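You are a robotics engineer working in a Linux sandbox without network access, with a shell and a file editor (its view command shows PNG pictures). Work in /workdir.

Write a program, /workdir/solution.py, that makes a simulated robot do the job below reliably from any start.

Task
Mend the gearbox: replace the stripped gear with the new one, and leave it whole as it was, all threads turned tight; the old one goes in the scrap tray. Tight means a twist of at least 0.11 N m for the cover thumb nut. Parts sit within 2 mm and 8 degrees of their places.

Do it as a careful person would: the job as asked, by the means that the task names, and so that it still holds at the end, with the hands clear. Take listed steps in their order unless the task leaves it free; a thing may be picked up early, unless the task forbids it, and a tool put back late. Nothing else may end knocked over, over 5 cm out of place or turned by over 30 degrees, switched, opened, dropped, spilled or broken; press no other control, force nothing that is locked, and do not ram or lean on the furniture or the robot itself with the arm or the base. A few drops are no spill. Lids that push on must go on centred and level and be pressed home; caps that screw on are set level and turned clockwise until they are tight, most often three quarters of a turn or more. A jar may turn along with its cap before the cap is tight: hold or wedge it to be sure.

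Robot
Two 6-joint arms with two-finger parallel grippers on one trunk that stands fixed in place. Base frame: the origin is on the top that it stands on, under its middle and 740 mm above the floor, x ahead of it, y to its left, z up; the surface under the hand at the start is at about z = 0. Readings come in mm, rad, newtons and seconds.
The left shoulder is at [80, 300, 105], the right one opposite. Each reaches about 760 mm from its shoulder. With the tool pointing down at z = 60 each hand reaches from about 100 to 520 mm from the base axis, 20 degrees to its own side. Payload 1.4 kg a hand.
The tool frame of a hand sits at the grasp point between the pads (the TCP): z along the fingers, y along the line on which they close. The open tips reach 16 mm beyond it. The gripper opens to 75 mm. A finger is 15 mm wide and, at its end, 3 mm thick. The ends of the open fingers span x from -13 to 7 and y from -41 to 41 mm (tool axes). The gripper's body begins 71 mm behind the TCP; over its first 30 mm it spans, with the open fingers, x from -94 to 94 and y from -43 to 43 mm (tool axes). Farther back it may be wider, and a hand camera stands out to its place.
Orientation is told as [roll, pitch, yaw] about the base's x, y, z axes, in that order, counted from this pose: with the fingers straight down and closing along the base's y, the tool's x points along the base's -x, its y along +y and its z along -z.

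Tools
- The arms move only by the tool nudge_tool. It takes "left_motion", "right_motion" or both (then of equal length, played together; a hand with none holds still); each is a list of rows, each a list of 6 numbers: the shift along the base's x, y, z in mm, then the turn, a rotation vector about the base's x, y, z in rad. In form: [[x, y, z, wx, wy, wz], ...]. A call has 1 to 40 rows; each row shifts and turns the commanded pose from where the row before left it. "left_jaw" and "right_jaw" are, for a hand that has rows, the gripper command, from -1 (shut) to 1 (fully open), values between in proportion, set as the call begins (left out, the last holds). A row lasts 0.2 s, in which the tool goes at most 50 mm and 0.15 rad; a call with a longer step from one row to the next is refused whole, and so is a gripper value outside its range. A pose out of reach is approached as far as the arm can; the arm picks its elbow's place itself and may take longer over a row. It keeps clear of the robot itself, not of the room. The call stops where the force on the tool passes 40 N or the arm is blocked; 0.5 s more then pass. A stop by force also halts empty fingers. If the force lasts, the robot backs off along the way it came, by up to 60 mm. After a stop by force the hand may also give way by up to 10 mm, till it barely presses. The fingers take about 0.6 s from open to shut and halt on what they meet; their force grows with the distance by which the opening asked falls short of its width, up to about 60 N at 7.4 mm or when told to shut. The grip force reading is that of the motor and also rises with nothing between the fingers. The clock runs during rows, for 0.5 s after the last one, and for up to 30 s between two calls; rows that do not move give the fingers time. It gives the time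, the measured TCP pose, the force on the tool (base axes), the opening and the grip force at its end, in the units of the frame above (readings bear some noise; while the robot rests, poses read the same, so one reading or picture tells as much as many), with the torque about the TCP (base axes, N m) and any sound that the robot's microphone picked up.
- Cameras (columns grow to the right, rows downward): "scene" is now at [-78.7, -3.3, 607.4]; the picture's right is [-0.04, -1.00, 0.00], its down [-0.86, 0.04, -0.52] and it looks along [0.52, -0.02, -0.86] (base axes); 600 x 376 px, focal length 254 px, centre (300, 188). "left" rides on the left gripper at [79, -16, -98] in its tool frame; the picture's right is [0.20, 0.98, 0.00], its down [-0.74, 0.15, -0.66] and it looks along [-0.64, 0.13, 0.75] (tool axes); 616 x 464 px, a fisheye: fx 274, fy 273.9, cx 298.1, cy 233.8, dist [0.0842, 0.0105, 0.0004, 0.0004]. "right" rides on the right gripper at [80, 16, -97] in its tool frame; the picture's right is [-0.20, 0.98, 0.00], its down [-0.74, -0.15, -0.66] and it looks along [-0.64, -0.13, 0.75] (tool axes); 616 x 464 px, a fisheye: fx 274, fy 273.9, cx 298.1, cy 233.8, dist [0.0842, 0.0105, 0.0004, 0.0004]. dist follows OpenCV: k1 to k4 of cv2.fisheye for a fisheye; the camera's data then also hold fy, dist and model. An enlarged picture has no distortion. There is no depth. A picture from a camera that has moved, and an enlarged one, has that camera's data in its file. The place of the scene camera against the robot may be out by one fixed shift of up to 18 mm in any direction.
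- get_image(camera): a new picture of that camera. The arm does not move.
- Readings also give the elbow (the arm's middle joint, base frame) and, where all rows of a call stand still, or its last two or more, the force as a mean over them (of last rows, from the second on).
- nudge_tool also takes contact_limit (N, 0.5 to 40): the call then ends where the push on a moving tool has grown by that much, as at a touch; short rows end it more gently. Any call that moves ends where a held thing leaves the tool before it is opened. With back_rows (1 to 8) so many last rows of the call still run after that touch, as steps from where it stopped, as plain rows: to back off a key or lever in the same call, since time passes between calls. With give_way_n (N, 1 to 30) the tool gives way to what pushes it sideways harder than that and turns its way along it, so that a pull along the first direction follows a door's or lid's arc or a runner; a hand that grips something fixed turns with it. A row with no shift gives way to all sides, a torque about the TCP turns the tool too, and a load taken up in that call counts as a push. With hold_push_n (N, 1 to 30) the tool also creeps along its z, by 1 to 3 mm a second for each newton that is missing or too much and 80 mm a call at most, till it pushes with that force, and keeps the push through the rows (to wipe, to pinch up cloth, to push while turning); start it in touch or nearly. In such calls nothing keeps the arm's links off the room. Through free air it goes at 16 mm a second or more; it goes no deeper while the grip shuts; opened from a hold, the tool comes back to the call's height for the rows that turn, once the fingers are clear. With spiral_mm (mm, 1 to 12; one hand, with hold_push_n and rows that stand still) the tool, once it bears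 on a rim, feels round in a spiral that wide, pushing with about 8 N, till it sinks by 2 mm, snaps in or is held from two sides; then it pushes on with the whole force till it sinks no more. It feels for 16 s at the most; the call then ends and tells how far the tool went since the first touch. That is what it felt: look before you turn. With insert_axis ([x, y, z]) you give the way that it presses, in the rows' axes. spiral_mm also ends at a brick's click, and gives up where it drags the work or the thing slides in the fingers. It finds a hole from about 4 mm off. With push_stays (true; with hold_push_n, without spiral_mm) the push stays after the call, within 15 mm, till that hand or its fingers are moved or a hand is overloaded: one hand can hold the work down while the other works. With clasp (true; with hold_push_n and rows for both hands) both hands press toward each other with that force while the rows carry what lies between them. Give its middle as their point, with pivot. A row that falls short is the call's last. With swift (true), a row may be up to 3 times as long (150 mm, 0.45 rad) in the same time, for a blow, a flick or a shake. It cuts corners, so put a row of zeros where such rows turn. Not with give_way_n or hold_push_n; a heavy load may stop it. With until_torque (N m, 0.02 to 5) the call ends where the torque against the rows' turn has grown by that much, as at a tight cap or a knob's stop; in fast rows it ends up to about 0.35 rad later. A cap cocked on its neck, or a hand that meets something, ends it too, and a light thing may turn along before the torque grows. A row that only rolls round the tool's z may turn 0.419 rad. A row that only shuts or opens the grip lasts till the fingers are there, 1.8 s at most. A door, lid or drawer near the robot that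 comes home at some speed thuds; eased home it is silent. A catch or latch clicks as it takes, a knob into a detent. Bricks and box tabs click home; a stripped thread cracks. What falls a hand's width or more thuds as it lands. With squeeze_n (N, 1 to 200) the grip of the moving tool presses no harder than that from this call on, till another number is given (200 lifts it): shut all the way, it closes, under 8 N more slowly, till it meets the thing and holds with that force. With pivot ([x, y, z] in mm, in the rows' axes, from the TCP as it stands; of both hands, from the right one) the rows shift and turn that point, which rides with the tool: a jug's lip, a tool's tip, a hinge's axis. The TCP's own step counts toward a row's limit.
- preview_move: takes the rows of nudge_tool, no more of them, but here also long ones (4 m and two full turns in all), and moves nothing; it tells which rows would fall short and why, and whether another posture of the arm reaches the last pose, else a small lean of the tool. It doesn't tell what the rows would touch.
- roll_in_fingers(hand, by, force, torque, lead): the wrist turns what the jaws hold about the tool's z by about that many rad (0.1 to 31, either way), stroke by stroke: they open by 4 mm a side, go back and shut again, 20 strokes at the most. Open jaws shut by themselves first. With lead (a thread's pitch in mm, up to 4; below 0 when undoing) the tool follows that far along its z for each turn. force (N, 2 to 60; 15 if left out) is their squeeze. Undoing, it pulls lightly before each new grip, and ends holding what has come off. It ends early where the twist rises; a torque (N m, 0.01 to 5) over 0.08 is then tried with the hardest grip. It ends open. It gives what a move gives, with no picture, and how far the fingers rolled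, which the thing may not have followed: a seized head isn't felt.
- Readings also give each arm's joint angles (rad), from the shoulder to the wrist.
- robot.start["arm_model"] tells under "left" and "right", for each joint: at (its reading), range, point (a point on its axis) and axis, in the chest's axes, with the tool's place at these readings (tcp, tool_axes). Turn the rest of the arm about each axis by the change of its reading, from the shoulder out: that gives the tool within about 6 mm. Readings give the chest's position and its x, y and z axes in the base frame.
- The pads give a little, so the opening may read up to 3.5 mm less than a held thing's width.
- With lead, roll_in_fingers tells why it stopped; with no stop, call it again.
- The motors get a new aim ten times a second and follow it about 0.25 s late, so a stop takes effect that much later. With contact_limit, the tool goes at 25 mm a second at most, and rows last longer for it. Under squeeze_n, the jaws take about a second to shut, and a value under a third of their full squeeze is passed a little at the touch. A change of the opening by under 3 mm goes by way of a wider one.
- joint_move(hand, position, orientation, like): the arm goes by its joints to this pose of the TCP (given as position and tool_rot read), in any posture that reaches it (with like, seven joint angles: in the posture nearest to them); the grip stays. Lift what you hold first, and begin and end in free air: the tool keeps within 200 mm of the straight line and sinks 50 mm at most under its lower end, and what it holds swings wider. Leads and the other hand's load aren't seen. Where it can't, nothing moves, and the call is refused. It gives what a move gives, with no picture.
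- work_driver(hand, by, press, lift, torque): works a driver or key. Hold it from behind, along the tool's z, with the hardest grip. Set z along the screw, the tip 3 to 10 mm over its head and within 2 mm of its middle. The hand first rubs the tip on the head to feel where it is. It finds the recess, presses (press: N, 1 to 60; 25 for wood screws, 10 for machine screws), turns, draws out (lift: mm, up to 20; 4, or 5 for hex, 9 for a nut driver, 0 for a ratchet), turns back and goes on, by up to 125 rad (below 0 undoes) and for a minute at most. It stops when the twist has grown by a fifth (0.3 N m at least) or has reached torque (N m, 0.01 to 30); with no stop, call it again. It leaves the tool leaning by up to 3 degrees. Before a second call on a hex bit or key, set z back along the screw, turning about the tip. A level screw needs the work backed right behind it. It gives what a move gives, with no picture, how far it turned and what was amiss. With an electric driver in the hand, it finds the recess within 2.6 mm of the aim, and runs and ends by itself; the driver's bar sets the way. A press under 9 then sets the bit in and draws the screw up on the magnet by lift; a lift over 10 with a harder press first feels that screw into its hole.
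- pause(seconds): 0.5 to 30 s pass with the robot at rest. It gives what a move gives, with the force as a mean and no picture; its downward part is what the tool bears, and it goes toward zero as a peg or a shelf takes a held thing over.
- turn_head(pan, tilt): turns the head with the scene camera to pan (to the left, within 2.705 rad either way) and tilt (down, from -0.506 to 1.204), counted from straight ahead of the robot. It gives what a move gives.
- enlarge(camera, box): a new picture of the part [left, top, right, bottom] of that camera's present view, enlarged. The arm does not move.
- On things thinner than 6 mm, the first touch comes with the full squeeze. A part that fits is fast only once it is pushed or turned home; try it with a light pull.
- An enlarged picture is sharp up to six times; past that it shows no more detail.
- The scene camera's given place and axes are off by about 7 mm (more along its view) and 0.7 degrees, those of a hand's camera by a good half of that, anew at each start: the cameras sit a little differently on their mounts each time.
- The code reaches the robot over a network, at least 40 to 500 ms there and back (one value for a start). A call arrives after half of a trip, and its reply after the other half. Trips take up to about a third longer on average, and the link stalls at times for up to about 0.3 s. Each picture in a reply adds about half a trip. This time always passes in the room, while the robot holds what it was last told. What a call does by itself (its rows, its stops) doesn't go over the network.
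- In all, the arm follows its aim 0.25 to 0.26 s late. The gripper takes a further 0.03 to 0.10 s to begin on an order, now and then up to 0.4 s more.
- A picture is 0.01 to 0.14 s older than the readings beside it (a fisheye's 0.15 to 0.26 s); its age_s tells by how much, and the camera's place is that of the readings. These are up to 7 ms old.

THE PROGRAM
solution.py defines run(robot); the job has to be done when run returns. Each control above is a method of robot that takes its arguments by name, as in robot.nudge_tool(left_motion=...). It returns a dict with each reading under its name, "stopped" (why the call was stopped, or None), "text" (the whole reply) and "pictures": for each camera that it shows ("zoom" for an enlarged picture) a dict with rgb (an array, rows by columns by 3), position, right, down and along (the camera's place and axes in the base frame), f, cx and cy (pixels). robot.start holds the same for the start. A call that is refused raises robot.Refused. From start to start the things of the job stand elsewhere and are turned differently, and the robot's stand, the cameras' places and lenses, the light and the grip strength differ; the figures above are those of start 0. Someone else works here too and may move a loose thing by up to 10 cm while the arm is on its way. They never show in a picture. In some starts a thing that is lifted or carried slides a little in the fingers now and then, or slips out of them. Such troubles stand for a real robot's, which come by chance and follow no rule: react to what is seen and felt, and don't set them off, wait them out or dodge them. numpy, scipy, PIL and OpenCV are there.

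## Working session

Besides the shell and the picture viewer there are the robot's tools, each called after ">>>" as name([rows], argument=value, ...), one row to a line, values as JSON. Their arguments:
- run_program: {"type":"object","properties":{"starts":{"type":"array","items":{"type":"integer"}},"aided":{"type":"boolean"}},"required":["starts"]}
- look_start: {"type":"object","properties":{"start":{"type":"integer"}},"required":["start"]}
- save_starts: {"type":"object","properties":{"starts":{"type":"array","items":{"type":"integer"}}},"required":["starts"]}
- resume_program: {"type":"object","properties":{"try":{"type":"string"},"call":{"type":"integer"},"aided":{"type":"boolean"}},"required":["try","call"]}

Start 0 reads:
time_s: 0.0
left_position: [397.2, 295.0, 112.3]
left_tool_rot: [-0.009, 0.014, -0.003]
left_force: [0.0, 0.1, 0.1]
left_torque: [-0.02, -0.01, -0.02]
left_finger_gap: 75.2
left_gripper_force: 0.1
left_joint angles: [0.01, 0.44, 0.0, 1.339, 1.377, 1.562, 0.007]
left_elbow: [192.7, 302.9, 347.2]
right_position: [397.2, -295.3, 119.0]
right_tool_rot: [0.007, 0.031, -0.003]
right_force: [0.3, 0.3, 0.3]
right_torque: [0.0, -0.01, -0.04]
right_finger_gap: 75.0
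right_gripper_force: 0.1
right_joint angles: [0.009, 0.459, 0.0, 1.288, 1.426, 1.562, 0.012]
right_elbow: [198.6, -298.6, 340.7]
chest position: [0.0, 0.2, 104.9]
chest axes: [[1.0, 0.0, 0.0], [0.0, 1.0, 0.0], [0.0, 0.0, 1.0]]
head pan, tilt: [-0.042, 1.028]
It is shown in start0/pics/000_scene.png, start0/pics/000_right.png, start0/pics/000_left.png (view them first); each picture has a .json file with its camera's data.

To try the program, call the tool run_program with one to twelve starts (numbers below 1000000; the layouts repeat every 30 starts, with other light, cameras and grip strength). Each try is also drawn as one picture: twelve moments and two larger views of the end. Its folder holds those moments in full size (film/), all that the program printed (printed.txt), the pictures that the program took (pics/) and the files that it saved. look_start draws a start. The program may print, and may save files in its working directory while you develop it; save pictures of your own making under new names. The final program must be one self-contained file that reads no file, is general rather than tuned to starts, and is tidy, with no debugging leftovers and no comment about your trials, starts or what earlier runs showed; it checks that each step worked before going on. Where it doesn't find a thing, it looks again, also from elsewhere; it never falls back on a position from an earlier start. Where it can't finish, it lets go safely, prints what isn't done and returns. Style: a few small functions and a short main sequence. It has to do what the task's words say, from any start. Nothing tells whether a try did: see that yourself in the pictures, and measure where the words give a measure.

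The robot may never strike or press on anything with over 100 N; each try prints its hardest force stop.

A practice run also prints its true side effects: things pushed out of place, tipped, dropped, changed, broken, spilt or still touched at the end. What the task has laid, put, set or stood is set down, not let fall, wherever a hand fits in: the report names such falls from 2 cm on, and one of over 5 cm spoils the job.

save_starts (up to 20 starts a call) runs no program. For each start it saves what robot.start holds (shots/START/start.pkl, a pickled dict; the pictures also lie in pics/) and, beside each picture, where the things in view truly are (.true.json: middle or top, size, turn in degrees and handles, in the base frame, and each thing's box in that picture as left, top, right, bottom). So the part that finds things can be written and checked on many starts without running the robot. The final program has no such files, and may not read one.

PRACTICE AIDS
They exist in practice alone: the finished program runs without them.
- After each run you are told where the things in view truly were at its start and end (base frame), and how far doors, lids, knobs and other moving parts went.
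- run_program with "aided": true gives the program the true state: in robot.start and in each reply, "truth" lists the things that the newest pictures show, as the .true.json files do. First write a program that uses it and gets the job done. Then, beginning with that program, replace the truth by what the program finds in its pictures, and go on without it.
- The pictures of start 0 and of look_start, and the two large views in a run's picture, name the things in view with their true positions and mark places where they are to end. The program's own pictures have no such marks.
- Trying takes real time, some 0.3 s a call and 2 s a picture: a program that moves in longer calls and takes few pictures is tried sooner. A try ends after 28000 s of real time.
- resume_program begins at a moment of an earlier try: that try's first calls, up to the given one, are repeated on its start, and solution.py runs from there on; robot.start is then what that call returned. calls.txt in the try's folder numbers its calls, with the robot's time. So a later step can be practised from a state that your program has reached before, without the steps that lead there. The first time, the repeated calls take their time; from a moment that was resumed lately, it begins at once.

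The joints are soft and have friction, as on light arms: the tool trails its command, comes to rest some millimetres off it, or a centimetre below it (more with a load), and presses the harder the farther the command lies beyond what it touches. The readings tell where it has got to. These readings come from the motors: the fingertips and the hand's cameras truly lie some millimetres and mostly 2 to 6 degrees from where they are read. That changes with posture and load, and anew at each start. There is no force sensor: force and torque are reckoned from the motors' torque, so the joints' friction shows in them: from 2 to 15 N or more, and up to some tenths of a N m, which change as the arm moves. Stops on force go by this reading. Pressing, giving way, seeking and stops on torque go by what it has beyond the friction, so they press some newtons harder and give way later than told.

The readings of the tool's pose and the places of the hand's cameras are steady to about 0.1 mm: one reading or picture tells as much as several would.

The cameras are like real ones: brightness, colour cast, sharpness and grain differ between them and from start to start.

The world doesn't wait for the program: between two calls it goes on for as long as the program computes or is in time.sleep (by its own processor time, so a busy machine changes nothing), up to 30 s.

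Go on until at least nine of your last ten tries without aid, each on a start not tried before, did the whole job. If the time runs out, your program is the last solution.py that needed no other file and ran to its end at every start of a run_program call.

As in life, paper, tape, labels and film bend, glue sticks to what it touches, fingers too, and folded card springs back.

```bash
cd /workdir; ls -laR . | head -50; for f in start0/pics/*.json; do echo $f; cat $f; echo; done; nproc; free -g; python3 -V; pip list 2>/dev/null
```

```text
.:
total 16
drwxr-xr-x  4 agent agent 4096 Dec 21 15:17 .
drwxr-xr-x 22 root  root  4096 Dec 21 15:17 ..
drwxr-xr-x  2 agent agent 4096 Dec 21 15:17 pics
drwxr-xr-x  3 agent agent 4096 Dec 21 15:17 start0

./pics:
total 8
drwxr-xr-x 2 agent agent 4096 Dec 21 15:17 .
drwxr-xr-x 4 agent agent 4096 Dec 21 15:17 ..

./start0:
total 12
drwxr-xr-x 3 agent agent 4096 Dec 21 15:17 .
drwxr-xr-x 4 agent agent 4096 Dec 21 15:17 ..
drwxr-xr-x 2 agent agent 4096 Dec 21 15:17 pics

./start0/pics:
total 1028
drwxr-xr-x 2 agent agent   4096 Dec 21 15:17 .
drwxr-xr-x 3 agent agent   4096 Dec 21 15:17 ..
-rw-r--r-- 1 agent agent    271 Jan  1  1970 000_left.json
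-rw-r--r-- 1 agent agent 362188 Jan  1  1970 000_left.png
-rw-r--r-- 1 agent agent    272 Jan  1  1970 000_right.json
-rw-r--r-- 1 agent agent 345396 Jan  1  1970 000_right.png
-rw-r--r-- 1 agent agent    194 Jan  1  1970 000_scene.json
-rw-r--r-- 1 agent agent 317665 Jan  1  1970 000_scene.png
start0/pics/000_left.json
{"position": [320.0, 280.8, 210.9], "right": [-0.1979, 0.9802, -0.0067], "down": [0.7494, 0.1557, 0.6437], "along": [0.6319, 0.1224, -0.7653], "f": 274.0, "cx": 298.1, "cy": 233.8, "fy": 273.9, "dist": [0.0842, 0.0105, 0.0004, 0.0004], "model": "fisheye", "age_s": 0.226}
start0/pics/000_right.json
{"position": [321.2, -279.7, 218.0], "right": [0.2072, 0.9783, -0.0004], "down": [0.7589, -0.1604, 0.6311], "along": [0.6174, -0.131, -0.7757], "f": 274.0, "cx": 298.1, "cy": 233.8, "fy": 273.9, "dist": [0.0842, 0.0105, 0.0004, 0.0004], "model": "fisheye", "age_s": 0.236}
start0/pics/000_scene.json
{"position": [-78.7, -3.3, 607.4], "right": [-0.0416, -0.9991, 0.0], "down": [-0.856, 0.0357, -0.5158], "along": [0.5153, -0.0215, -0.8567], "f": 253.6, "cx": 300.0, "cy": 188.0, "age_s": 0.051}
2
               total        used        free      shared  buff/cache   available
Mem:               3           0           3           0           0           3
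Swap:              0           0           0
Python 3.13.15
```

View /workdir/start0/pics/000_scene.png

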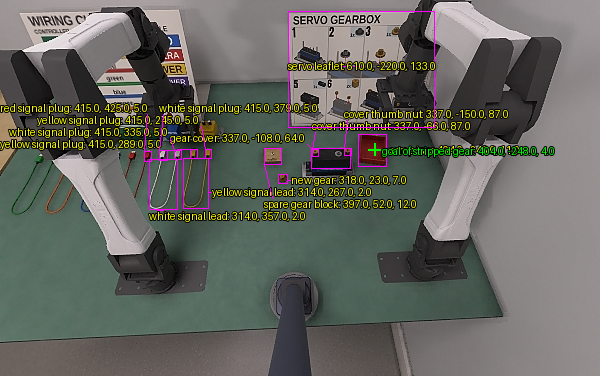

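View /workdir/start0/pics/000_right.png

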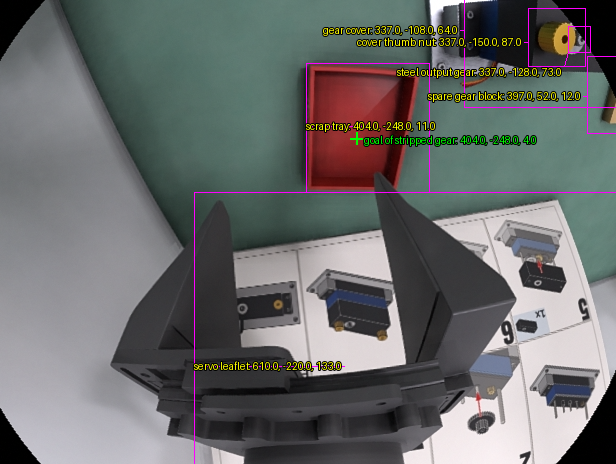

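View /workdir/start0/pics/000_left.png

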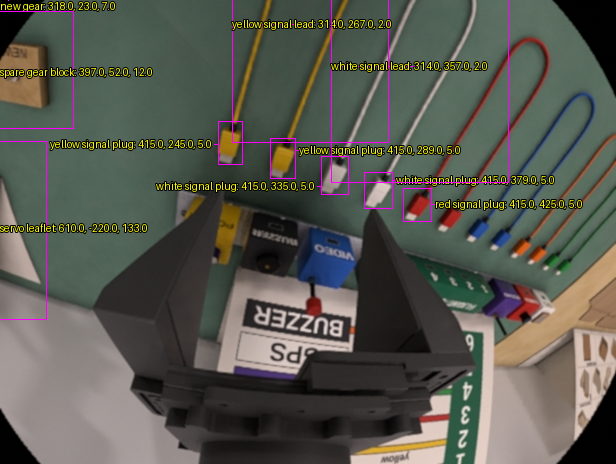

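>>> save_starts(starts=[0,1,2,3,4,5,6,7,8,9,10,11,12,13,14,15,16,17,18,19])

```text
shots/0: start.pkl, pics/000_scene.true.json, pics/000_right.true.json, pics/000_left.true.json
shots/1: start.pkl, pics/000_scene.true.json, pics/000_right.true.json, pics/000_left.true.json
shots/2: start.pkl, pics/000_scene.true.json, pics/000_right.true.json, pics/000_left.true.json
shots/3: start.pkl, pics/000_scene.true.json, pics/000_right.true.json, pics/000_left.true.json
shots/4: start.pkl, pics/000_scene.true.json, pics/000_right.true.json, pics/000_left.true.json
shots/5: start.pkl, pics/000_scene.true.json, pics/000_right.true.json, pics/000_left.true.json
shots/6: start.pkl, pics/000_scene.true.json, pics/000_right.true.json, pics/000_left.true.json
shots/7: start.pkl, pics/000_scene.true.json, pics/000_right.true.json, pics/000_left.true.json
shots/8: start.pkl, pics/000_scene.true.json, pics/000_right.true.json, pics/000_left.true.json
shots/9: start.pkl, pics/000_scene.true.json, pics/000_right.true.json, pics/000_left.true.json
shots/10: start.pkl, pics/000_scene.true.json, pics/000_right.true.json, pics/000_left.true.json
shots/11: start.pkl, pics/000_scene.true.json, pics/000_right.true.json, pics/000_left.true.json
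shots/12: start.pkl, pics/000_scene.true.json, pics/000_right.true.json, pics/000_left.true.json
shots/13: start.pkl, pics/000_scene.true.json, pics/000_right.true.json, pics/000_left.true.json
shots/14: start.pkl, pics/000_scene.true.json, pics/000_right.true.json, pics/000_left.true.json
shots/15: start.pkl, pics/000_scene.true.json, pics/000_right.true.json, pics/000_left.true.json
shots/16: start.pkl, pics/000_scene.true.json, pics/000_right.true.json, pics/000_left.true.json
shots/17: start.pkl, pics/000_scene.true.json, pics/000_right.true.json, pics/000_left.true.json
shots/18: start.pkl, pics/000_scene.true.json, pics/000_right.true.json, pics/000_left.true.json
shots/19: start.pkl, pics/000_scene.true.json, pics/000_right.true.json, pics/000_left.true.json
```

>>> look_start(start=1)

```text
time_s: 0.0
left_position: [397.6, 295.5, 113.4]
left_tool_rot: [-0.007, 0.014, 0.004]
left_force: [-0.6, -0.7, -1.1]
left_torque: [-0.03, 0.01, 0.0]
left_finger_gap: 75.1
left_gripper_force: 0.0
left_joint angles: [0.009, 0.44, 0.0, 1.333, 1.381, 1.564, 0.012]
left_elbow: [193.8, 300.4, 344.8]
right_position: [397.4, -294.8, 119.2]
right_tool_rot: [0.009, 0.03, -0.002]
right_force: [-0.1, -0.4, 0.1]
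right_torque: [0.02, 0.0, -0.04]
right_finger_gap: 75.1
right_gripper_force: 0.0
right_joint angles: [0.009, 0.459, 0.0, 1.286, 1.426, 1.562, 0.01]
right_elbow: [198.5, -297.2, 342.9]
chest position: [-0.2, -0.1, 105.0]
chest axes: [[1.0, 0.0, 0.0], [0.0, 1.0, 0.0], [0.0, 0.0, 1.0]]
pictures: runs/002_start1/pics/000_scene.png, runs/002_start1/pics/000_right.png, runs/002_start1/pics/000_left.png
```

```bash
cd /workdir; ls shots/0 shots/0/pics; cat shots/0/pics/000_scene.true.json; echo; cat shots/0/pics/000_right.true.json; python3 -c "
import pickle
d=pickle.load(open('shots/0/start.pkl','rb'))
for k,v in d.items():
    if k!='pictures': print(k, ':', v)
print({k:{a:(b if a!='rgb' else b.shape) for a,b in v.items()} for k,v in d['pictures'].items()})
"
```

```text
shots/0:
pics
start.pkl

shots/0/pics:
000_left.json
000_left.png
000_left.true.json
000_right.json
000_right.png
000_right.true.json
000_scene.json
000_scene.png
000_scene.true.json
{"time_s": 0.0, "things": [{"name": "new gear", "centre": [318.0, 23.0, 7.0], "size": [25.0, 25.0, 14.0], "yaw": -5.0, "tilt": 0, "foot_top_z": [0.0, 14.0], "box": [278, 174, 287, 183]}, {"name": "steel output gear", "centre": [337.0, -128.0, 73.0], "size": [25.0, 25.0, 27.0], "yaw": -90.0, "tilt": 0, "foot_top_z": [59.0, 86.0]}, {"name": "gear cover", "centre": [337.0, -108.0, 64.0], "size": [98.0, 38.0, 34.0], "yaw": -90.0, "tilt": 0, "foot_top_z": [47.0, 80.0], "box": [311, 148, 350, 168]}, {"name": "cover thumb nut", "centre": [337.0, -66.0, 87.0], "size": [16.0, 16.0, 14.0], "yaw": -90.0, "tilt": 0, "foot_top_z": [80.0, 94.0], "box": [312, 149, 318, 156]}, {"name": "cover thumb nut", "centre": [337.0, -150.0, 87.0], "size": [16.0, 16.0, 14.0], "yaw": -90.0, "tilt": 0, "foot_top_z": [80.0, 94.0], "box": [344, 148, 351, 155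]}, {"name": "scrap tray", "top": [404.0, -248.0, 4.0], "size": [86.0, 66.0], "yaw": -12.0}, {"name": "yellow signal plug", "centre": [415.0, 289.0, 5.0], "size": [14.0, 10.0, 34.0], "yaw": -90.0, "tilt": 90, "foot_top_z": [0.0, 10.0], "box": [190, 149, 197, 158]}, {"name": "white signal plug", "centre": [415.0, 335.0, 5.0], "size": [14.0, 10.0, 34.0], "yaw": -90.0, "tilt": 90, "foot_top_z": [0.0, 10.0], "box": [174, 150, 181, 159]}, {"name": "yellow signal plug", "centre": [415.0, 245.0, 5.0], "size": [14.0, 10.0, 34.0], "yaw": -90.0, "tilt": 90, "foot_top_z": [0.0, 10.0], "box": [205, 149, 211, 158]}, {"name": "scrap tray", "centre": [404.0, -248.0, 11.0], "size": [96.0, 76.0, 22.0], "yaw": -12.0, "tilt": 0, "foot_top_z": [0.0, 22.0], "box": [358, 134, 386, 166]}, {"name": "white signal plug", "centre": [415.0, 379.0, 5.0], "size": [14.0, 10.0, 34.0], "yaw": -90.0, "tilt": 90, "foot_top_z": [0.0, 10.0], "box": [159, 150, 167, 160]}, {"name": "yellow signal lead", "centre": [314.0, 267.0, 2.0], "corners": [[246.0, 284.0, 2.0], [246.0, 250.0, 2.0], [399.0, 245.0, 5.0], [399.0, 289.0, 5.0]], "top_z": 5.0, "box": [183, 158, 208, 208]}, {"name": "white signal lead", "centre": [314.0, 357.0, 2.0], "corners": [[246.0, 374.0, 2.0], [246.0, 340.0, 2.0], [399.0, 335.0, 5.0], [399.0, 379.0, 5.0]], "top_z": 5.0, "box": [149, 159, 177, 209]}, {"name": "red signal plug", "centre": [415.0, 425.0, 5.0], "size": [14.0, 10.0, 34.0], "yaw": -90.0, "tilt": 90, "foot_top_z": [0.0, 10.0], "box": [144, 151, 151, 161]}, {"name": "servo leaflet", "centre": [610.0, -220.0, 133.0], "size": [420.0, 193.0, 265.0], "yaw": -91.0, "tilt": 0, "foot_top_z": [0.0, 265.0], "box": [288, 11, 434, 127]}, {"name": "spare gear block", "centre": [397.0, 52.0, 12.0], "size": [50.0, 50.0, 24.0], "yaw": -90.0, "tilt":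 0, "foot_top_z": [0.0, 24.0], "box": [264, 148, 281, 164]}]}
{"time_s": 0.0, "things": [{"name": "new gear", "centre": [318.0, 23.0, 7.0], "size": [25.0, 25.0, 14.0], "yaw": -5.0, "tilt": 0, "foot_top_z": [0.0, 14.0]}, {"name": "steel output gear", "centre": [337.0, -128.0, 73.0], "size": [25.0, 25.0, 27.0], "yaw": -90.0, "tilt": 0, "foot_top_z": [59.0, 86.0], "box": [568, 26, 590, 52]}, {"name": "gear cover", "centre": [337.0, -108.0, 64.0], "size": [98.0, 38.0, 34.0], "yaw": -90.0, "tilt": 0, "foot_top_z": [47.0, 80.0], "box": [464, -48, 635, 107]}, {"name": "cover thumb nut", "centre": [337.0, -66.0, 87.0], "size": [16.0, 16.0, 14.0], "yaw": -90.0, "tilt": 0, "foot_top_z": [80.0, 94.0]}, {"name": "cover thumb nut", "centre": [337.0, -150.0, 87.0], "size": [16.0, 16.0, 14.0], "yaw": -90.0, "tilt": 0, "foot_top_z": [80.0, 94.0], "box": [528, 8, 585, 66]}, {"name": "scrap tray", "top": [404.0, -248.0, 4.0], "size": [86.0, 66.0], "yaw": -12.0}, {"name": "yellow signal plug", "centre": [415.0, 289.0, 5.0], "size": [14.0, 10.0, 34.0], "yaw": -90.0, "tilt": 90, "foot_top_z": [0.0, 10.0]}, {"name": "white signal plug", "centre": [415.0, 335.0, 5.0], "size": [14.0, 10.0, 34.0], "yaw": -90.0, "tilt": 90, "foot_top_z": [0.0, 10.0]}, {"name": "yellow signal plug", "centre": [415.0, 245.0, 5.0], "size": [14.0, 10.0, 34.0], "yaw": -90.0, "tilt": 90, "foot_top_z": [0.0, 10.0]}, {"name": "scrap tray", "centre": [404.0, -248.0, 11.0], "size": [96.0, 76.0, 22.0], "yaw": -12.0, "tilt": 0, "foot_top_z": [0.0, 22.0], "box": [306, 63, 429, 192]}, {"name": "white signal plug", "centre": [415.0, 379.0, 5.0], "size": [14.0, 10.0, 34.0], "yaw": -90.0, "tilt": 90, "foot_top_z": [0.0, 10.0]}, {"name": "yellow signal lead", "centre": [314.0, 267.0, 2.0], "corners": [[246.0, 284.0, 2.0], [246.0,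 250.0, 2.0], [399.0, 245.0, 5.0], [399.0, 289.0, 5.0]], "top_z": 5.0}, {"name": "white signal lead", "centre": [314.0, 357.0, 2.0], "corners": [[246.0, 374.0, 2.0], [246.0, 340.0, 2.0], [399.0, 335.0, 5.0], [399.0, 379.0, 5.0]], "top_z": 5.0}, {"name": "red signal plug", "centre": [415.0, 425.0, 5.0], "size": [14.0, 10.0, 34.0], "yaw": -90.0, "tilt": 90, "foot_top_z": [0.0, 10.0]}, {"name": "servo leaflet", "centre": [610.0, -220.0, 133.0], "size": [420.0, 193.0, 265.0], "yaw": -91.0, "tilt": 0, "foot_top_z": [0.0, 265.0], "box": [194, 192, 648, 542]}, {"name": "spare gear block", "centre": [397.0, 52.0, 12.0], "size": [50.0, 50.0, 24.0], "yaw": -90.0, "tilt": 0, "foot_top_z": [0.0, 24.0], "box": [587, 56, 640, 133]}]}stopped : None
text : time_s: 0.0
left_position: [397.2, 295.0, 112.3]
left_tool_rot: [-0.009, 0.014, -0.003]
left_force: [0.0, 0.1, 0.1]
left_torque: [-0.02, -0.01, -0.02]
left_finger_gap: 75.2
left_gripper_force: 0.1
left_joint angles: [0.01, 0.44, 0.0, 1.339, 1.377, 1.562, 0.007]
left_elbow: [192.7, 302.9, 347.2]
right_position: [397.2, -295.3, 119.0]
right_tool_rot: [0.007, 0.031, -0.003]
right_force: [0.3, 0.3, 0.3]
right_torque: [0.0, -0.01, -0.04]
right_finger_gap: 75.0
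right_gripper_force: 0.1
right_joint angles: [0.009, 0.459, 0.0, 1.288, 1.426, 1.562, 0.012]
right_elbow: [198.6, -298.6, 340.7]
chest position: [0.0, 0.2, 104.9]
chest axes: [[1.0, 0.0, 0.0], [0.0, 1.0, 0.0], [0.0, 0.0, 1.0]]
head pan, tilt: [-0.042, 1.028]
time_s : 0.0
left_position : [397.2, 295.0, 112.3]
left_tool_rot : [-0.009, 0.014, -0.003]
left_force : [0.0, 0.1, 0.1]
left_torque : [-0.02, -0.01, -0.02]
left_finger_gap : 75.2
left_gripper_force : 0.1
left_joint angles : [0.01, 0.44, 0.0, 1.339, 1.377, 1.562, 0.007]
left_elbow : [192.7, 302.9, 347.2]
right_position : [397.2, -295.3, 119.0]
right_tool_rot : [0.007, 0.031, -0.003]
right_force : [0.3, 0.3, 0.3]
right_torque : [0.0, -0.01, -0.04]
right_finger_gap : 75.0
right_gripper_force : 0.1
right_joint angles : [0.009, 0.459, 0.0, 1.288, 1.426, 1.562, 0.012]
right_elbow : [198.6, -298.6, 340.7]
chest position : [0.0, 0.2, 104.9]
chest axes : [[1.0, 0.0, 0.0], [0.0, 1.0, 0.0], [0.0, 0.0, 1.0]]
head pan, tilt : [-0.042, 1.028]
arm_model : {'left': {'at': [0.00977, 0.44017, 0.0, 1.33919, 1.37689, 1.56172, 0.00628], 'range': [[-2.58309, 3.01942], [-1.53589, 2.05949], [0.0, 0.0], [0.03491, 3.05433], [-1.53589, 1.53589], [0.03491, 3.10669], [-2.05949, 2.05949]], 'point': [[60.0, 300.0, -40.9], [80.0, 299.8, 0.0], [80.0, 299.8, 0.0], [192.5, 298.7, 238.9], [444.6, 296.2, 246.8], [483.0, 295.9, 172.2], [443.0, 296.0, 137.5]], 'axis': [[0.0, 0.0, -1.0], [0.0097, 1.0, 0.0], [0.0, 0.0, 0.0], [0.0097, 1.0, 0.0], [0.0097, 1.0, 0.0], [0.9998, -0.0097, -0.0147], [0.0148, 0.0089, 0.9999]], 'slides': [False, False, False, False, False, False, False], 'tcp': [397.0, 294.9, 7.2], 'tool_axes': [[-0.9999, 0.0035, 0.0148], [0.0034, 1.0, -0.0089], [-0.0148, -0.0089, -0.9999]]}, 'right': {'at': [0.0089, 0.45972, 0.0, 1.2877, 1.42611, 1.56294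, 0.01169], 'range': [[-2.58309, 3.01942], [-1.53589, 2.05949], [0.0, 0.0], [0.03491, 3.05433], [-1.53589, 1.53589], [0.03491, 3.10669], [-2.05949, 2.05949]], 'point': [[60.0, -300.0, -40.9], [80.0, -299.8, 0.0], [80.0, -299.8, 0.0], [197.1, -298.8, 236.6], [448.9, -296.5, 252.6], [486.0, -296.2, 177.4], [445.4, -296.3, 143.4]], 'axis': [[0.0, 0.0, 1.0], [-0.0088, 1.0, 0.0], [0.0, 0.0, 0.0], [-0.0088, 1.0, 0.0], [-0.0088, 1.0, 0.0], [-0.9995, -0.0088, 0.032], [-0.0321, 0.0076, -0.9995]], 'slides': [False, False, False, False, False, False, False], 'tcp': [397.2, -295.2, 13.9], 'tool_axes': [[-0.9995, 0.0029, 0.0321], [0.0031, 1.0, 0.0075], [-0.0321, 0.0076, -0.9995]]}}
{'scene': {'position': array([-78.7,  -3.3, 607.4]), 'right': array([-0.0416, -0.9991,  0.    ]), 'down': array([-0.856 ,  0.0357, -0.5158]), 'along': array([ 0.5153, -0.0215, -0.8567]), 'f': 253.6, 'cx': 300.0, 'cy': 188.0, 'age_s': 0.051, 'rgb': (376, 600, 3)}, 'right': {'position': array([ 321.2, -279.7,  218. ]), 'right': array([ 2.072e-01,  9.783e-01, -4.000e-04]), 'down': array([ 0.7589, -0.1604,  0.6311]), 'along': array([ 0.6174, -0.131 , -0.7757]), 'f': 274.0, 'cx': 298.1, 'cy': 233.8, 'fy': 273.9, 'dist': array([0.0842, 0.0105, 0.0004, 0.0004]), 'model': 'fisheye', 'age_s': 0.236, 'rgb': (464, 616, 3)}, 'left': {'position': array([320. , 280.8, 210.9]), 'right': array([-0.1979,  0.9802, -0.0067]), 'down': array([0.7494, 0.1557, 0.6437]), 'along': array([ 0.6319,  0.1224, -0.7653]), 'f': 274.0, 'cx': 298.1, 'cy': 233.8, 'fy': 273.9, 'dist': array([0.0842, 0.0105, 0.0004, 0.0004]), 'model': 'fisheye', 'age_s': 0.226, 'rgb': (464, 616, 3)}}
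```

View /workdir/runs/002_start1/pics/000_scene.png

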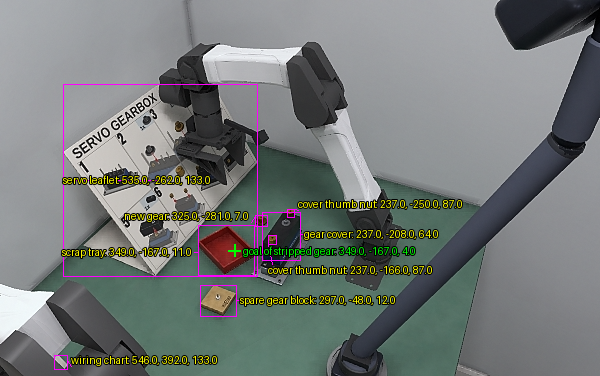

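```bash
cd /workdir; mkdir -p tools view; cat > tools/survey.py <<'E'
import pickle, json, sys, os
import numpy as np
from PIL import Image
ss=sorted(int(s) for s in os.listdir('shots'))
for s in ss:
    d=pickle.load(open(f'shots/{s}/start.pkl','rb'))
    c=d['pictures']['scene']
    t=json.load(open(f'shots/{s}/pics/000_scene.true.json'))['things']
    print(s,'cam',c['position'],c['along'],c['f'],c['rgb'].shape,d.get('head pan, tilt'), d['right_position'], d['left_position'])
    for o in t:
        if any(k in o['name'] for k in ('gear','nut','tray','leaflet')) and 'centre' in o:
            print('     ',o['name'],o['centre'],o['size'],o['yaw'],o['tilt'])
E
python3 tools/survey.py
```

```text
0 cam [-78.7  -3.3 607.4] [ 0.5153 -0.0215 -0.8567] 253.6 (376, 600, 3) [-0.042, 1.028] [397.2, -295.3, 119.0] [397.2, 295.0, 112.3]
      new gear [318.0, 23.0, 7.0] [25.0, 25.0, 14.0] -5.0 0
      steel output gear [337.0, -128.0, 73.0] [25.0, 25.0, 27.0] -90.0 0
      gear cover [337.0, -108.0, 64.0] [98.0, 38.0, 34.0] -90.0 0
      cover thumb nut [337.0, -66.0, 87.0] [16.0, 16.0, 14.0] -90.0 0
      cover thumb nut [337.0, -150.0, 87.0] [16.0, 16.0, 14.0] -90.0 0
      scrap tray [404.0, -248.0, 11.0] [96.0, 76.0, 22.0] -12.0 0
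      servo leaflet [610.0, -220.0, 133.0] [420.0, 193.0, 265.0] -91.0 0
      spare gear block [397.0, 52.0, 12.0] [50.0, 50.0, 24.0] -90.0 0
1 cam [-87.9 459.6 827. ] [ 0.3138 -0.6952 -0.6467] 516.5 (376, 600, 3) None [397.4, -294.8, 119.2] [397.6, 295.5, 113.4]
      new gear [325.0, -281.0, 7.0] [25.0, 25.0, 14.0] -87.0 0
      gear cover [237.0, -208.0, 64.0] [98.0, 38.0, 34.0] -90.0 0
      cover thumb nut [237.0, -166.0, 87.0] [16.0, 16.0, 14.0] -90.0 0
      cover thumb nut [237.0, -250.0, 87.0] [16.0, 16.0, 14.0] -90.0 0
      servo leaflet [535.0, -262.0, 133.0] [420.0, 193.0, 265.0] -92.0 0
      scrap tray [349.0, -167.0, 11.0] [96.0, 76.0, 22.0] -25.0 0
      spare gear block [297.0, -48.0, 12.0] [50.0, 50.0, 24.0] -90.0 0
2 cam [-183.1  555.1  667.5] [ 0.5792 -0.6345 -0.5118] 516.5 (376, 600, 3) None [397.3, -296.2, 119.3] [396.6, 295.5, 112.9]
      new gear [349.0, 6.0, 7.0] [25.0, 25.0, 14.0] -33.0 0
      steel output gear [337.0, -128.0, 73.0] [25.0, 25.0, 27.0] -90.0 0
      gear cover [337.0, -108.0, 64.0] [98.0, 38.0, 34.0] -90.0 0
      cover thumb nut [337.0, -66.0, 87.0] [16.0, 16.0, 14.0] -90.0 0
      cover thumb nut [337.0, -150.0, 87.0] [16.0, 16.0, 14.0] -90.0 0
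      servo leaflet [573.0, -195.0, 133.0] [420.0, 193.0, 265.0] -97.0 0
      spare gear block [397.0, 52.0, 12.0] [50.0, 50.0, 24.0] -90.0 0
      scrap tray [206.0, -148.0, 11.0] [96.0, 76.0, 22.0] -101.0 0
3 cam [-432.5  710.9  777.9] [ 0.6363 -0.6167 -0.4634] 516.5 (376, 600, 3) None [397.4, -295.4, 119.1] [398.0, 295.0, 112.5]
      new gear [289.0, -66.0, 7.0] [25.0, 25.0, 14.0] 175.0 0
      steel output gear [337.0, -178.0, 73.0] [25.0, 25.0, 27.0] -90.0 0
      gear cover [337.0, -158.0, 64.0] [98.0, 38.0, 34.0] -90.0 0
      cover thumb nut [337.0, -116.0, 87.0] [16.0, 16.0, 14.0] -90.0 0
      cover thumb nut [337.0, -200.0, 87.0] [16.0, 16.0, 14.0] -90.0 0
      scrap tray [457.0, -172.0, 11.0] [96.0, 76.0, 22.0] -163.0 0
      servo leaflet [636.0, -209.0, 133.0] [420.0, 193.0, 265.0] -90.0 0
4 cam [  25.7  198.9 1016.2] [ 0.2243 -0.3877 -0.8941] 516.5 (376, 600, 3) None [399.3, -295.5, 127.1] [398.8, 295.2, 109.1]
      new gear [411.0, -67.0, 7.0] [25.0, 25.0, 14.0] -128.0 0
      steel output gear [337.0, -128.0, 73.0] [25.0, 25.0, 27.0] -90.0 0
      gear cover [337.0, -108.0, 64.0] [98.0, 38.0, 34.0] -90.0 0
      cover thumb nut [337.0, -66.0, 87.0] [16.0, 16.0, 14.0] -90.0 0
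      cover thumb nut [337.0, -150.0, 87.0] [16.0, 16.0, 14.0] -90.0 0
      servo leaflet [590.0, -200.0, 133.0] [420.0, 193.0, 265.0] -93.0 0
      spare gear block [397.0, 52.0, 12.0] [50.0, 50.0, 24.0] -90.0 0
      scrap tray [186.0, -146.0, 11.0] [96.0, 76.0, 22.0] 87.0 0
5 cam [ 64.2 495.3 792.4] [ 0.2705 -0.6151 -0.7406] 516.5 (376, 600, 3) None [398.7, -295.7, 125.5] [397.6, 294.7, 124.8]
      new gear [325.0, -235.0, 7.0] [25.0, 25.0, 14.0] 1.0 0
      steel output gear [337.0, -128.0, 73.0] [25.0, 25.0, 27.0] -90.0 0
      gear cover [337.0, -108.0, 64.0] [98.0, 38.0, 34.0] -90.0 0
      cover thumb nut [337.0, -66.0, 87.0] [16.0, 16.0, 14.0] -90.0 0
      cover thumb nut [337.0, -150.0, 87.0] [16.0, 16.0, 14.0] -90.0 0
      scrap tray [448.0, -135.0, 11.0] [96.0, 76.0, 22.0] 20.0 0
      spare gear block [397.0, 52.0, 12.0] [50.0, 50.0, 24.0] -90.0 0
      servo leaflet [641.0, -123.0, 133.0] [420.0, 193.0, 265.0] -89.0 0
6 cam [ 45.6 439.6 768.8] [ 0.3459 -0.6515 -0.6752] 516.5 (376, 600, 3) None [397.0, -295.2, 119.4] [397.5, 294.8, 112.9]
      new gear [433.0, 112.0, 7.0] [25.0, 25.0, 14.0] -20.0 0
      steel output gear [337.0, -128.0, 73.0] [25.0, 25.0, 27.0] -90.0 0
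      gear cover [337.0, -108.0, 64.0] [98.0, 38.0, 34.0] -90.0 0
      cover thumb nut [337.0, -66.0, 87.0] [16.0, 16.0, 14.0] -90.0 0
      cover thumb nut [337.0, -150.0, 87.0] [16.0, 16.0, 14.0] -90.0 0
      scrap tray [452.0, -164.0, 11.0] [96.0, 76.0, 22.0] 15.0 0
      spare gear block [397.0, 52.0, 12.0] [50.0, 50.0, 24.0] -90.0 0
7 cam [-303.1  509.6  385.4] [ 0.7411 -0.6415 -0.198 ] 516.5 (376, 600, 3) None [396.5, -295.4, 118.8] [395.8, 295.5, 112.0]
      new gear [459.0, 27.0, 7.0] [25.0, 25.0, 14.0] -96.0 0
      steel output gear [337.0, -228.0, 73.0] [25.0, 25.0, 27.0] -90.0 0
      gear cover [337.0, -208.0, 64.0] [98.0, 38.0, 34.0] -90.0 0
      cover thumb nut [337.0, -166.0, 87.0] [16.0, 16.0, 14.0] -90.0 0
      cover thumb nut [337.0, -250.0, 87.0] [16.0, 16.0, 14.0] -90.0 0
      scrap tray [381.0, -353.0, 11.0] [96.0, 76.0, 22.0] 18.0 0
      servo leaflet [606.0, -213.0, 133.0] [420.0, 193.0, 265.0] -89.0 0
8 cam [ -4.1 526.8 698. ] [ 0.3555 -0.6905 -0.63  ] 510.8 (376, 600, 3) None [394.1, -295.1, 124.6] [397.0, 294.9, 118.1]
      new gear [407.0, -91.0, 7.0] [25.0, 25.0, 14.0] -95.0 0
      steel output gear [337.0, -128.0, 73.0] [25.0, 25.0, 27.0] -90.0 0
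      gear cover [337.0, -108.0, 64.0] [98.0, 38.0, 34.0] -90.0 0
      cover thumb nut [337.0, -66.0, 87.0] [16.0, 16.0, 14.0] -90.0 0
      cover thumb nut [337.0, -150.0, 87.0] [16.0, 16.0, 14.0] -90.0 0
      scrap tray [318.0, -356.0, 11.0] [96.0, 76.0, 22.0] -100.0 0
      spare gear block [397.0, 52.0, 12.0] [50.0, 50.0, 24.0] -90.0 0
9 cam [-171.9  450.8  748.6] [ 0.3805 -0.6957 -0.6093] 516.5 (376, 600, 3) None [396.4, -295.5, 120.2] [396.7, 295.7, 113.1]
      new gear [162.0, -86.0, 7.0] [25.0, 25.0, 14.0] -60.0 0
      gear cover [237.0, -208.0, 64.0] [98.0, 38.0, 34.0] -90.0 0
      cover thumb nut [237.0, -166.0, 87.0] [16.0, 16.0, 14.0] -90.0 0
      cover thumb nut [237.0, -250.0, 87.0] [16.0, 16.0, 14.0] -90.0 0
      servo leaflet [512.0, -271.0, 133.0] [420.0, 193.0, 265.0] -97.0 0
      scrap tray [230.0, -376.0, 11.0] [96.0, 76.0, 22.0] -71.0 0
      spare gear block [297.0, -48.0, 12.0] [50.0, 50.0, 24.0] -90.0 0
10 cam [124.9  41.  966.2] [ 0.2282 -0.0518 -0.9722] 516.5 (376, 600, 3) None [396.8, -295.3, 119.1] [397.7, 294.9, 107.8]
      new gear [341.0, 54.0, 7.0] [25.0, 25.0, 14.0] -107.0 0
      steel output gear [337.0, -128.0, 73.0] [25.0, 25.0, 27.0] -90.0 0
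      gear cover [337.0, -108.0, 64.0] [98.0, 38.0, 34.0] -90.0 0
      cover thumb nut [337.0, -66.0, 87.0] [16.0, 16.0, 14.0] -90.0 0
      cover thumb nut [337.0, -150.0, 87.0] [16.0, 16.0, 14.0] -90.0 0
      scrap tray [370.0, -242.0, 11.0] [96.0, 76.0, 22.0] -65.0 0
      spare gear block [397.0, 52.0, 12.0] [50.0, 50.0, 24.0] -90.0 0
11 cam [-27.2 455.  757.3] [ 0.4044 -0.6009 -0.6895] 516.5 (376, 600, 3) None [397.4, -295.8, 119.1] [397.7, 296.0, 113.5]
      new gear [301.0, -70.0, 7.0] [25.0, 25.0, 14.0] -50.0 0
      steel output gear [337.0, -178.0, 73.0] [25.0, 25.0, 27.0] -90.0 0
      gear cover [337.0, -158.0, 64.0] [98.0, 38.0, 34.0] -90.0 0
      cover thumb nut [337.0, -116.0, 87.0] [16.0, 16.0, 14.0] -90.0 0
      cover thumb nut [337.0, -200.0, 87.0] [16.0, 16.0, 14.0] -90.0 0
      scrap tray [356.0, -319.0, 11.0] [96.0, 76.0, 22.0] -112.0 0
      spare gear block [397.0, 2.0, 12.0] [50.0, 50.0, 24.0] -90.0 0
12 cam [-125.9  355.3  814.4] [ 0.457  -0.5801 -0.6742] 516.5 (376, 600, 3) None [396.1, -295.0, 125.6] [396.1, 295.7, 118.7]
      new gear [421.0, -33.0, 7.0] [25.0, 25.0, 14.0] -109.0 0
      steel output gear [337.0, -128.0, 73.0] [25.0, 25.0, 27.0] -90.0 0
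      gear cover [337.0, -108.0, 64.0] [98.0, 38.0, 34.0] -90.0 0
      cover thumb nut [337.0, -66.0, 87.0] [16.0, 16.0, 14.0] -90.0 0
      cover thumb nut [337.0, -150.0, 87.0] [16.0, 16.0, 14.0] -90.0 0
      scrap tray [352.0, -259.0, 11.0] [96.0, 76.0, 22.0] -113.0 0
      servo leaflet [615.0, -188.0, 133.0] [420.0, 193.0, 265.0] -83.0 0
      spare gear block [397.0, 52.0, 12.0] [50.0, 50.0, 24.0] -90.0 0
13 cam [107.5 395.1 858.8] [ 0.2641 -0.5605 -0.7849] 516.5 (376, 600, 3) None [396.9, -295.3, 119.1] [397.4, 295.0, 108.0]
      new gear [281.0, 47.0, 7.0] [25.0, 25.0, 14.0] 160.0 0
      steel output gear [337.0, -128.0, 73.0] [25.0, 25.0, 27.0] -90.0 0
      gear cover [337.0, -108.0, 64.0] [98.0, 38.0, 34.0] -90.0 0
      cover thumb nut [337.0, -66.0, 87.0] [16.0, 16.0, 14.0] -90.0 0
      cover thumb nut [337.0, -150.0, 87.0] [16.0, 16.0, 14.0] -90.0 0
      scrap tray [335.0, -295.0, 11.0] [96.0, 76.0, 22.0] -75.0 0
      spare gear block [397.0, 52.0, 12.0] [50.0, 50.0, 24.0] -90.0 0
14 cam [-194.3  317.1  869.4] [ 0.4625 -0.5538 -0.6924] 516.5 (376, 600, 3) None [394.8, -295.7, 121.0] [397.4, 295.6, 114.1]
      new gear [380.0, -103.0, 7.0] [25.0, 25.0, 14.0] 93.0 0
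      steel output gear [337.0, -228.0, 73.0] [25.0, 25.0, 27.0] -90.0 0
      gear cover [337.0, -208.0, 64.0] [98.0, 38.0, 34.0] -90.0 0
      cover thumb nut [337.0, -166.0, 87.0] [16.0, 16.0, 14.0] -90.0 0
      cover thumb nut [337.0, -250.0, 87.0] [16.0, 16.0, 14.0] -90.0 0
      servo leaflet [569.0, -214.0, 133.0] [420.0, 193.0, 265.0] -86.0 0
      scrap tray [228.0, -199.0, 11.0] [96.0, 76.0, 22.0] -171.0 0
15 cam [-376.3  528.3  537.6] [ 0.6974 -0.6145 -0.3689] 516.5 (376, 600, 3) None [398.8, -295.7, 119.3] [395.2, 295.2, 112.7]
      new gear [422.0, -97.0, 7.0] [25.0, 25.0, 14.0] -27.0 0
      steel output gear [337.0, -128.0, 73.0] [25.0, 25.0, 27.0] -90.0 0
      gear cover [337.0, -108.0, 64.0] [98.0, 38.0, 34.0] -90.0 0
      cover thumb nut [337.0, -66.0, 87.0] [16.0, 16.0, 14.0] -90.0 0
      cover thumb nut [337.0, -150.0, 87.0] [16.0, 16.0, 14.0] -90.0 0
      servo leaflet [611.0, -192.0, 133.0] [420.0, 193.0, 265.0] -86.0 0
      spare gear block [397.0, 52.0, 12.0] [50.0, 50.0, 24.0] -90.0 0
      scrap tray [183.0, -113.0, 11.0] [96.0, 76.0, 22.0] -58.0 0
16 cam [  37.   -69.8 1011.1] [ 0.1865 -0.0042 -0.9824] 516.5 (376, 600, 3) None [397.1, -295.3, 119.2] [397.4, 295.4, 112.8]
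      new gear [262.0, -71.0, 10.0] [25.0, 25.0, 14.0] -34.0 12
      gear cover [237.0, -158.0, 64.0] [98.0, 38.0, 34.0] -90.0 0
      cover thumb nut [237.0, -116.0, 87.0] [16.0, 16.0, 14.0] -90.0 0
      cover thumb nut [237.0, -200.0, 87.0] [16.0, 16.0, 14.0] -90.0 0
      servo leaflet [536.0, -164.0, 133.0] [420.0, 193.0, 265.0] -90.0 0
      scrap tray [361.0, -123.0, 11.0] [96.0, 76.0, 22.0] 50.0 0
      spare gear block [297.0, 2.0, 12.0] [50.0, 50.0, 24.0] -90.0 0
17 cam [119.8 720.1 336.7] [ 0.2606 -0.9425 -0.2091] 516.5 (376, 600, 3) None [396.6, -295.5, 119.4] [397.2, 295.0, 112.7]
      new gear [339.0, -215.0, 7.0] [25.0, 25.0, 14.0] 174.0 180
      steel output gear [337.0, -128.0, 73.0] [25.0, 25.0, 27.0] -90.0 0
      gear cover [337.0, -108.0, 64.0] [98.0, 38.0, 34.0] -90.0 0
      cover thumb nut [337.0, -66.0, 87.0] [16.0, 16.0, 14.0] -90.0 0
      cover thumb nut [337.0, -150.0, 87.0] [16.0, 16.0, 14.0] -90.0 0
      scrap tray [447.0, -146.0, 11.0] [96.0, 76.0, 22.0] -25.0 0
      spare gear block [397.0, 52.0, 12.0] [50.0, 50.0, 24.0] -90.0 0
18 cam [-81.1 450.7 706.8] [ 0.4933 -0.6651 -0.5606] 516.5 (376, 600, 3) None [397.4, -296.0, 118.8] [392.7, 295.6, 114.0]
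      new gear [393.0, -83.0, 7.0] [25.0, 25.0, 14.0] 12.0 0
      steel output gear [337.0, -178.0, 73.0] [25.0, 25.0, 27.0] -90.0 0
      gear cover [337.0, -158.0, 64.0] [98.0, 38.0, 34.0] -90.0 0
      cover thumb nut [337.0, -116.0, 87.0] [16.0, 16.0, 14.0] -90.0 0
      cover thumb nut [337.0, -200.0, 87.0] [16.0, 16.0, 14.0] -90.0 0
      scrap tray [433.0, -209.0, 11.0] [96.0, 76.0, 22.0] -95.0 0
      servo leaflet [614.0, -85.0, 133.0] [420.0, 193.0, 265.0] -96.0 0
19 cam [ 111.8  -25.6 1001.7] [ 0.22   -0.0391 -0.9747] 516.5 (376, 600, 3) None [397.4, -295.2, 119.3] [396.3, 294.9, 112.6]
      new gear [418.0, -195.0, 7.0] [25.0, 25.0, 14.0] -131.0 0
      steel output gear [337.0, -178.0, 73.0] [25.0, 25.0, 27.0] -90.0 0
      gear cover [337.0, -158.0, 64.0] [98.0, 38.0, 34.0] -90.0 0
      cover thumb nut [337.0, -116.0, 87.0] [16.0, 16.0, 14.0] -90.0 0
      cover thumb nut [337.0, -200.0, 87.0] [16.0, 16.0, 14.0] -90.0 0
      scrap tray [295.0, -328.0, 11.0] [96.0, 76.0, 22.0] 44.0 0
      servo leaflet [596.0, -80.0, 133.0] [420.0, 193.0, 265.0] -95.0 0
```

>>> save_starts(starts=[20,21,22,23,24,25,26,27,28,29])

```text
shots/20: start.pkl, pics/000_scene.true.json, pics/000_right.true.json, pics/000_left.true.json
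shots/21: start.pkl, pics/000_scene.true.json, pics/000_right.true.json, pics/000_left.true.json
shots/22: start.pkl, pics/000_scene.true.json, pics/000_right.true.json, pics/000_left.true.json
shots/23: start.pkl, pics/000_scene.true.json, pics/000_right.true.json, pics/000_left.true.json
shots/24: start.pkl, pics/000_scene.true.json, pics/000_right.true.json, pics/000_left.true.json
shots/25: start.pkl, pics/000_scene.true.json, pics/000_right.true.json, pics/000_left.true.json
shots/26: start.pkl, pics/000_scene.true.json, pics/000_right.true.json, pics/000_left.true.json
shots/27: start.pkl, pics/000_scene.true.json, pics/000_right.true.json, pics/000_left.true.json
shots/28: start.pkl, pics/000_scene.true.json, pics/000_right.true.json, pics/000_left.true.json
shots/29: start.pkl, pics/000_scene.true.json, pics/000_right.true.json, pics/000_left.true.json
```

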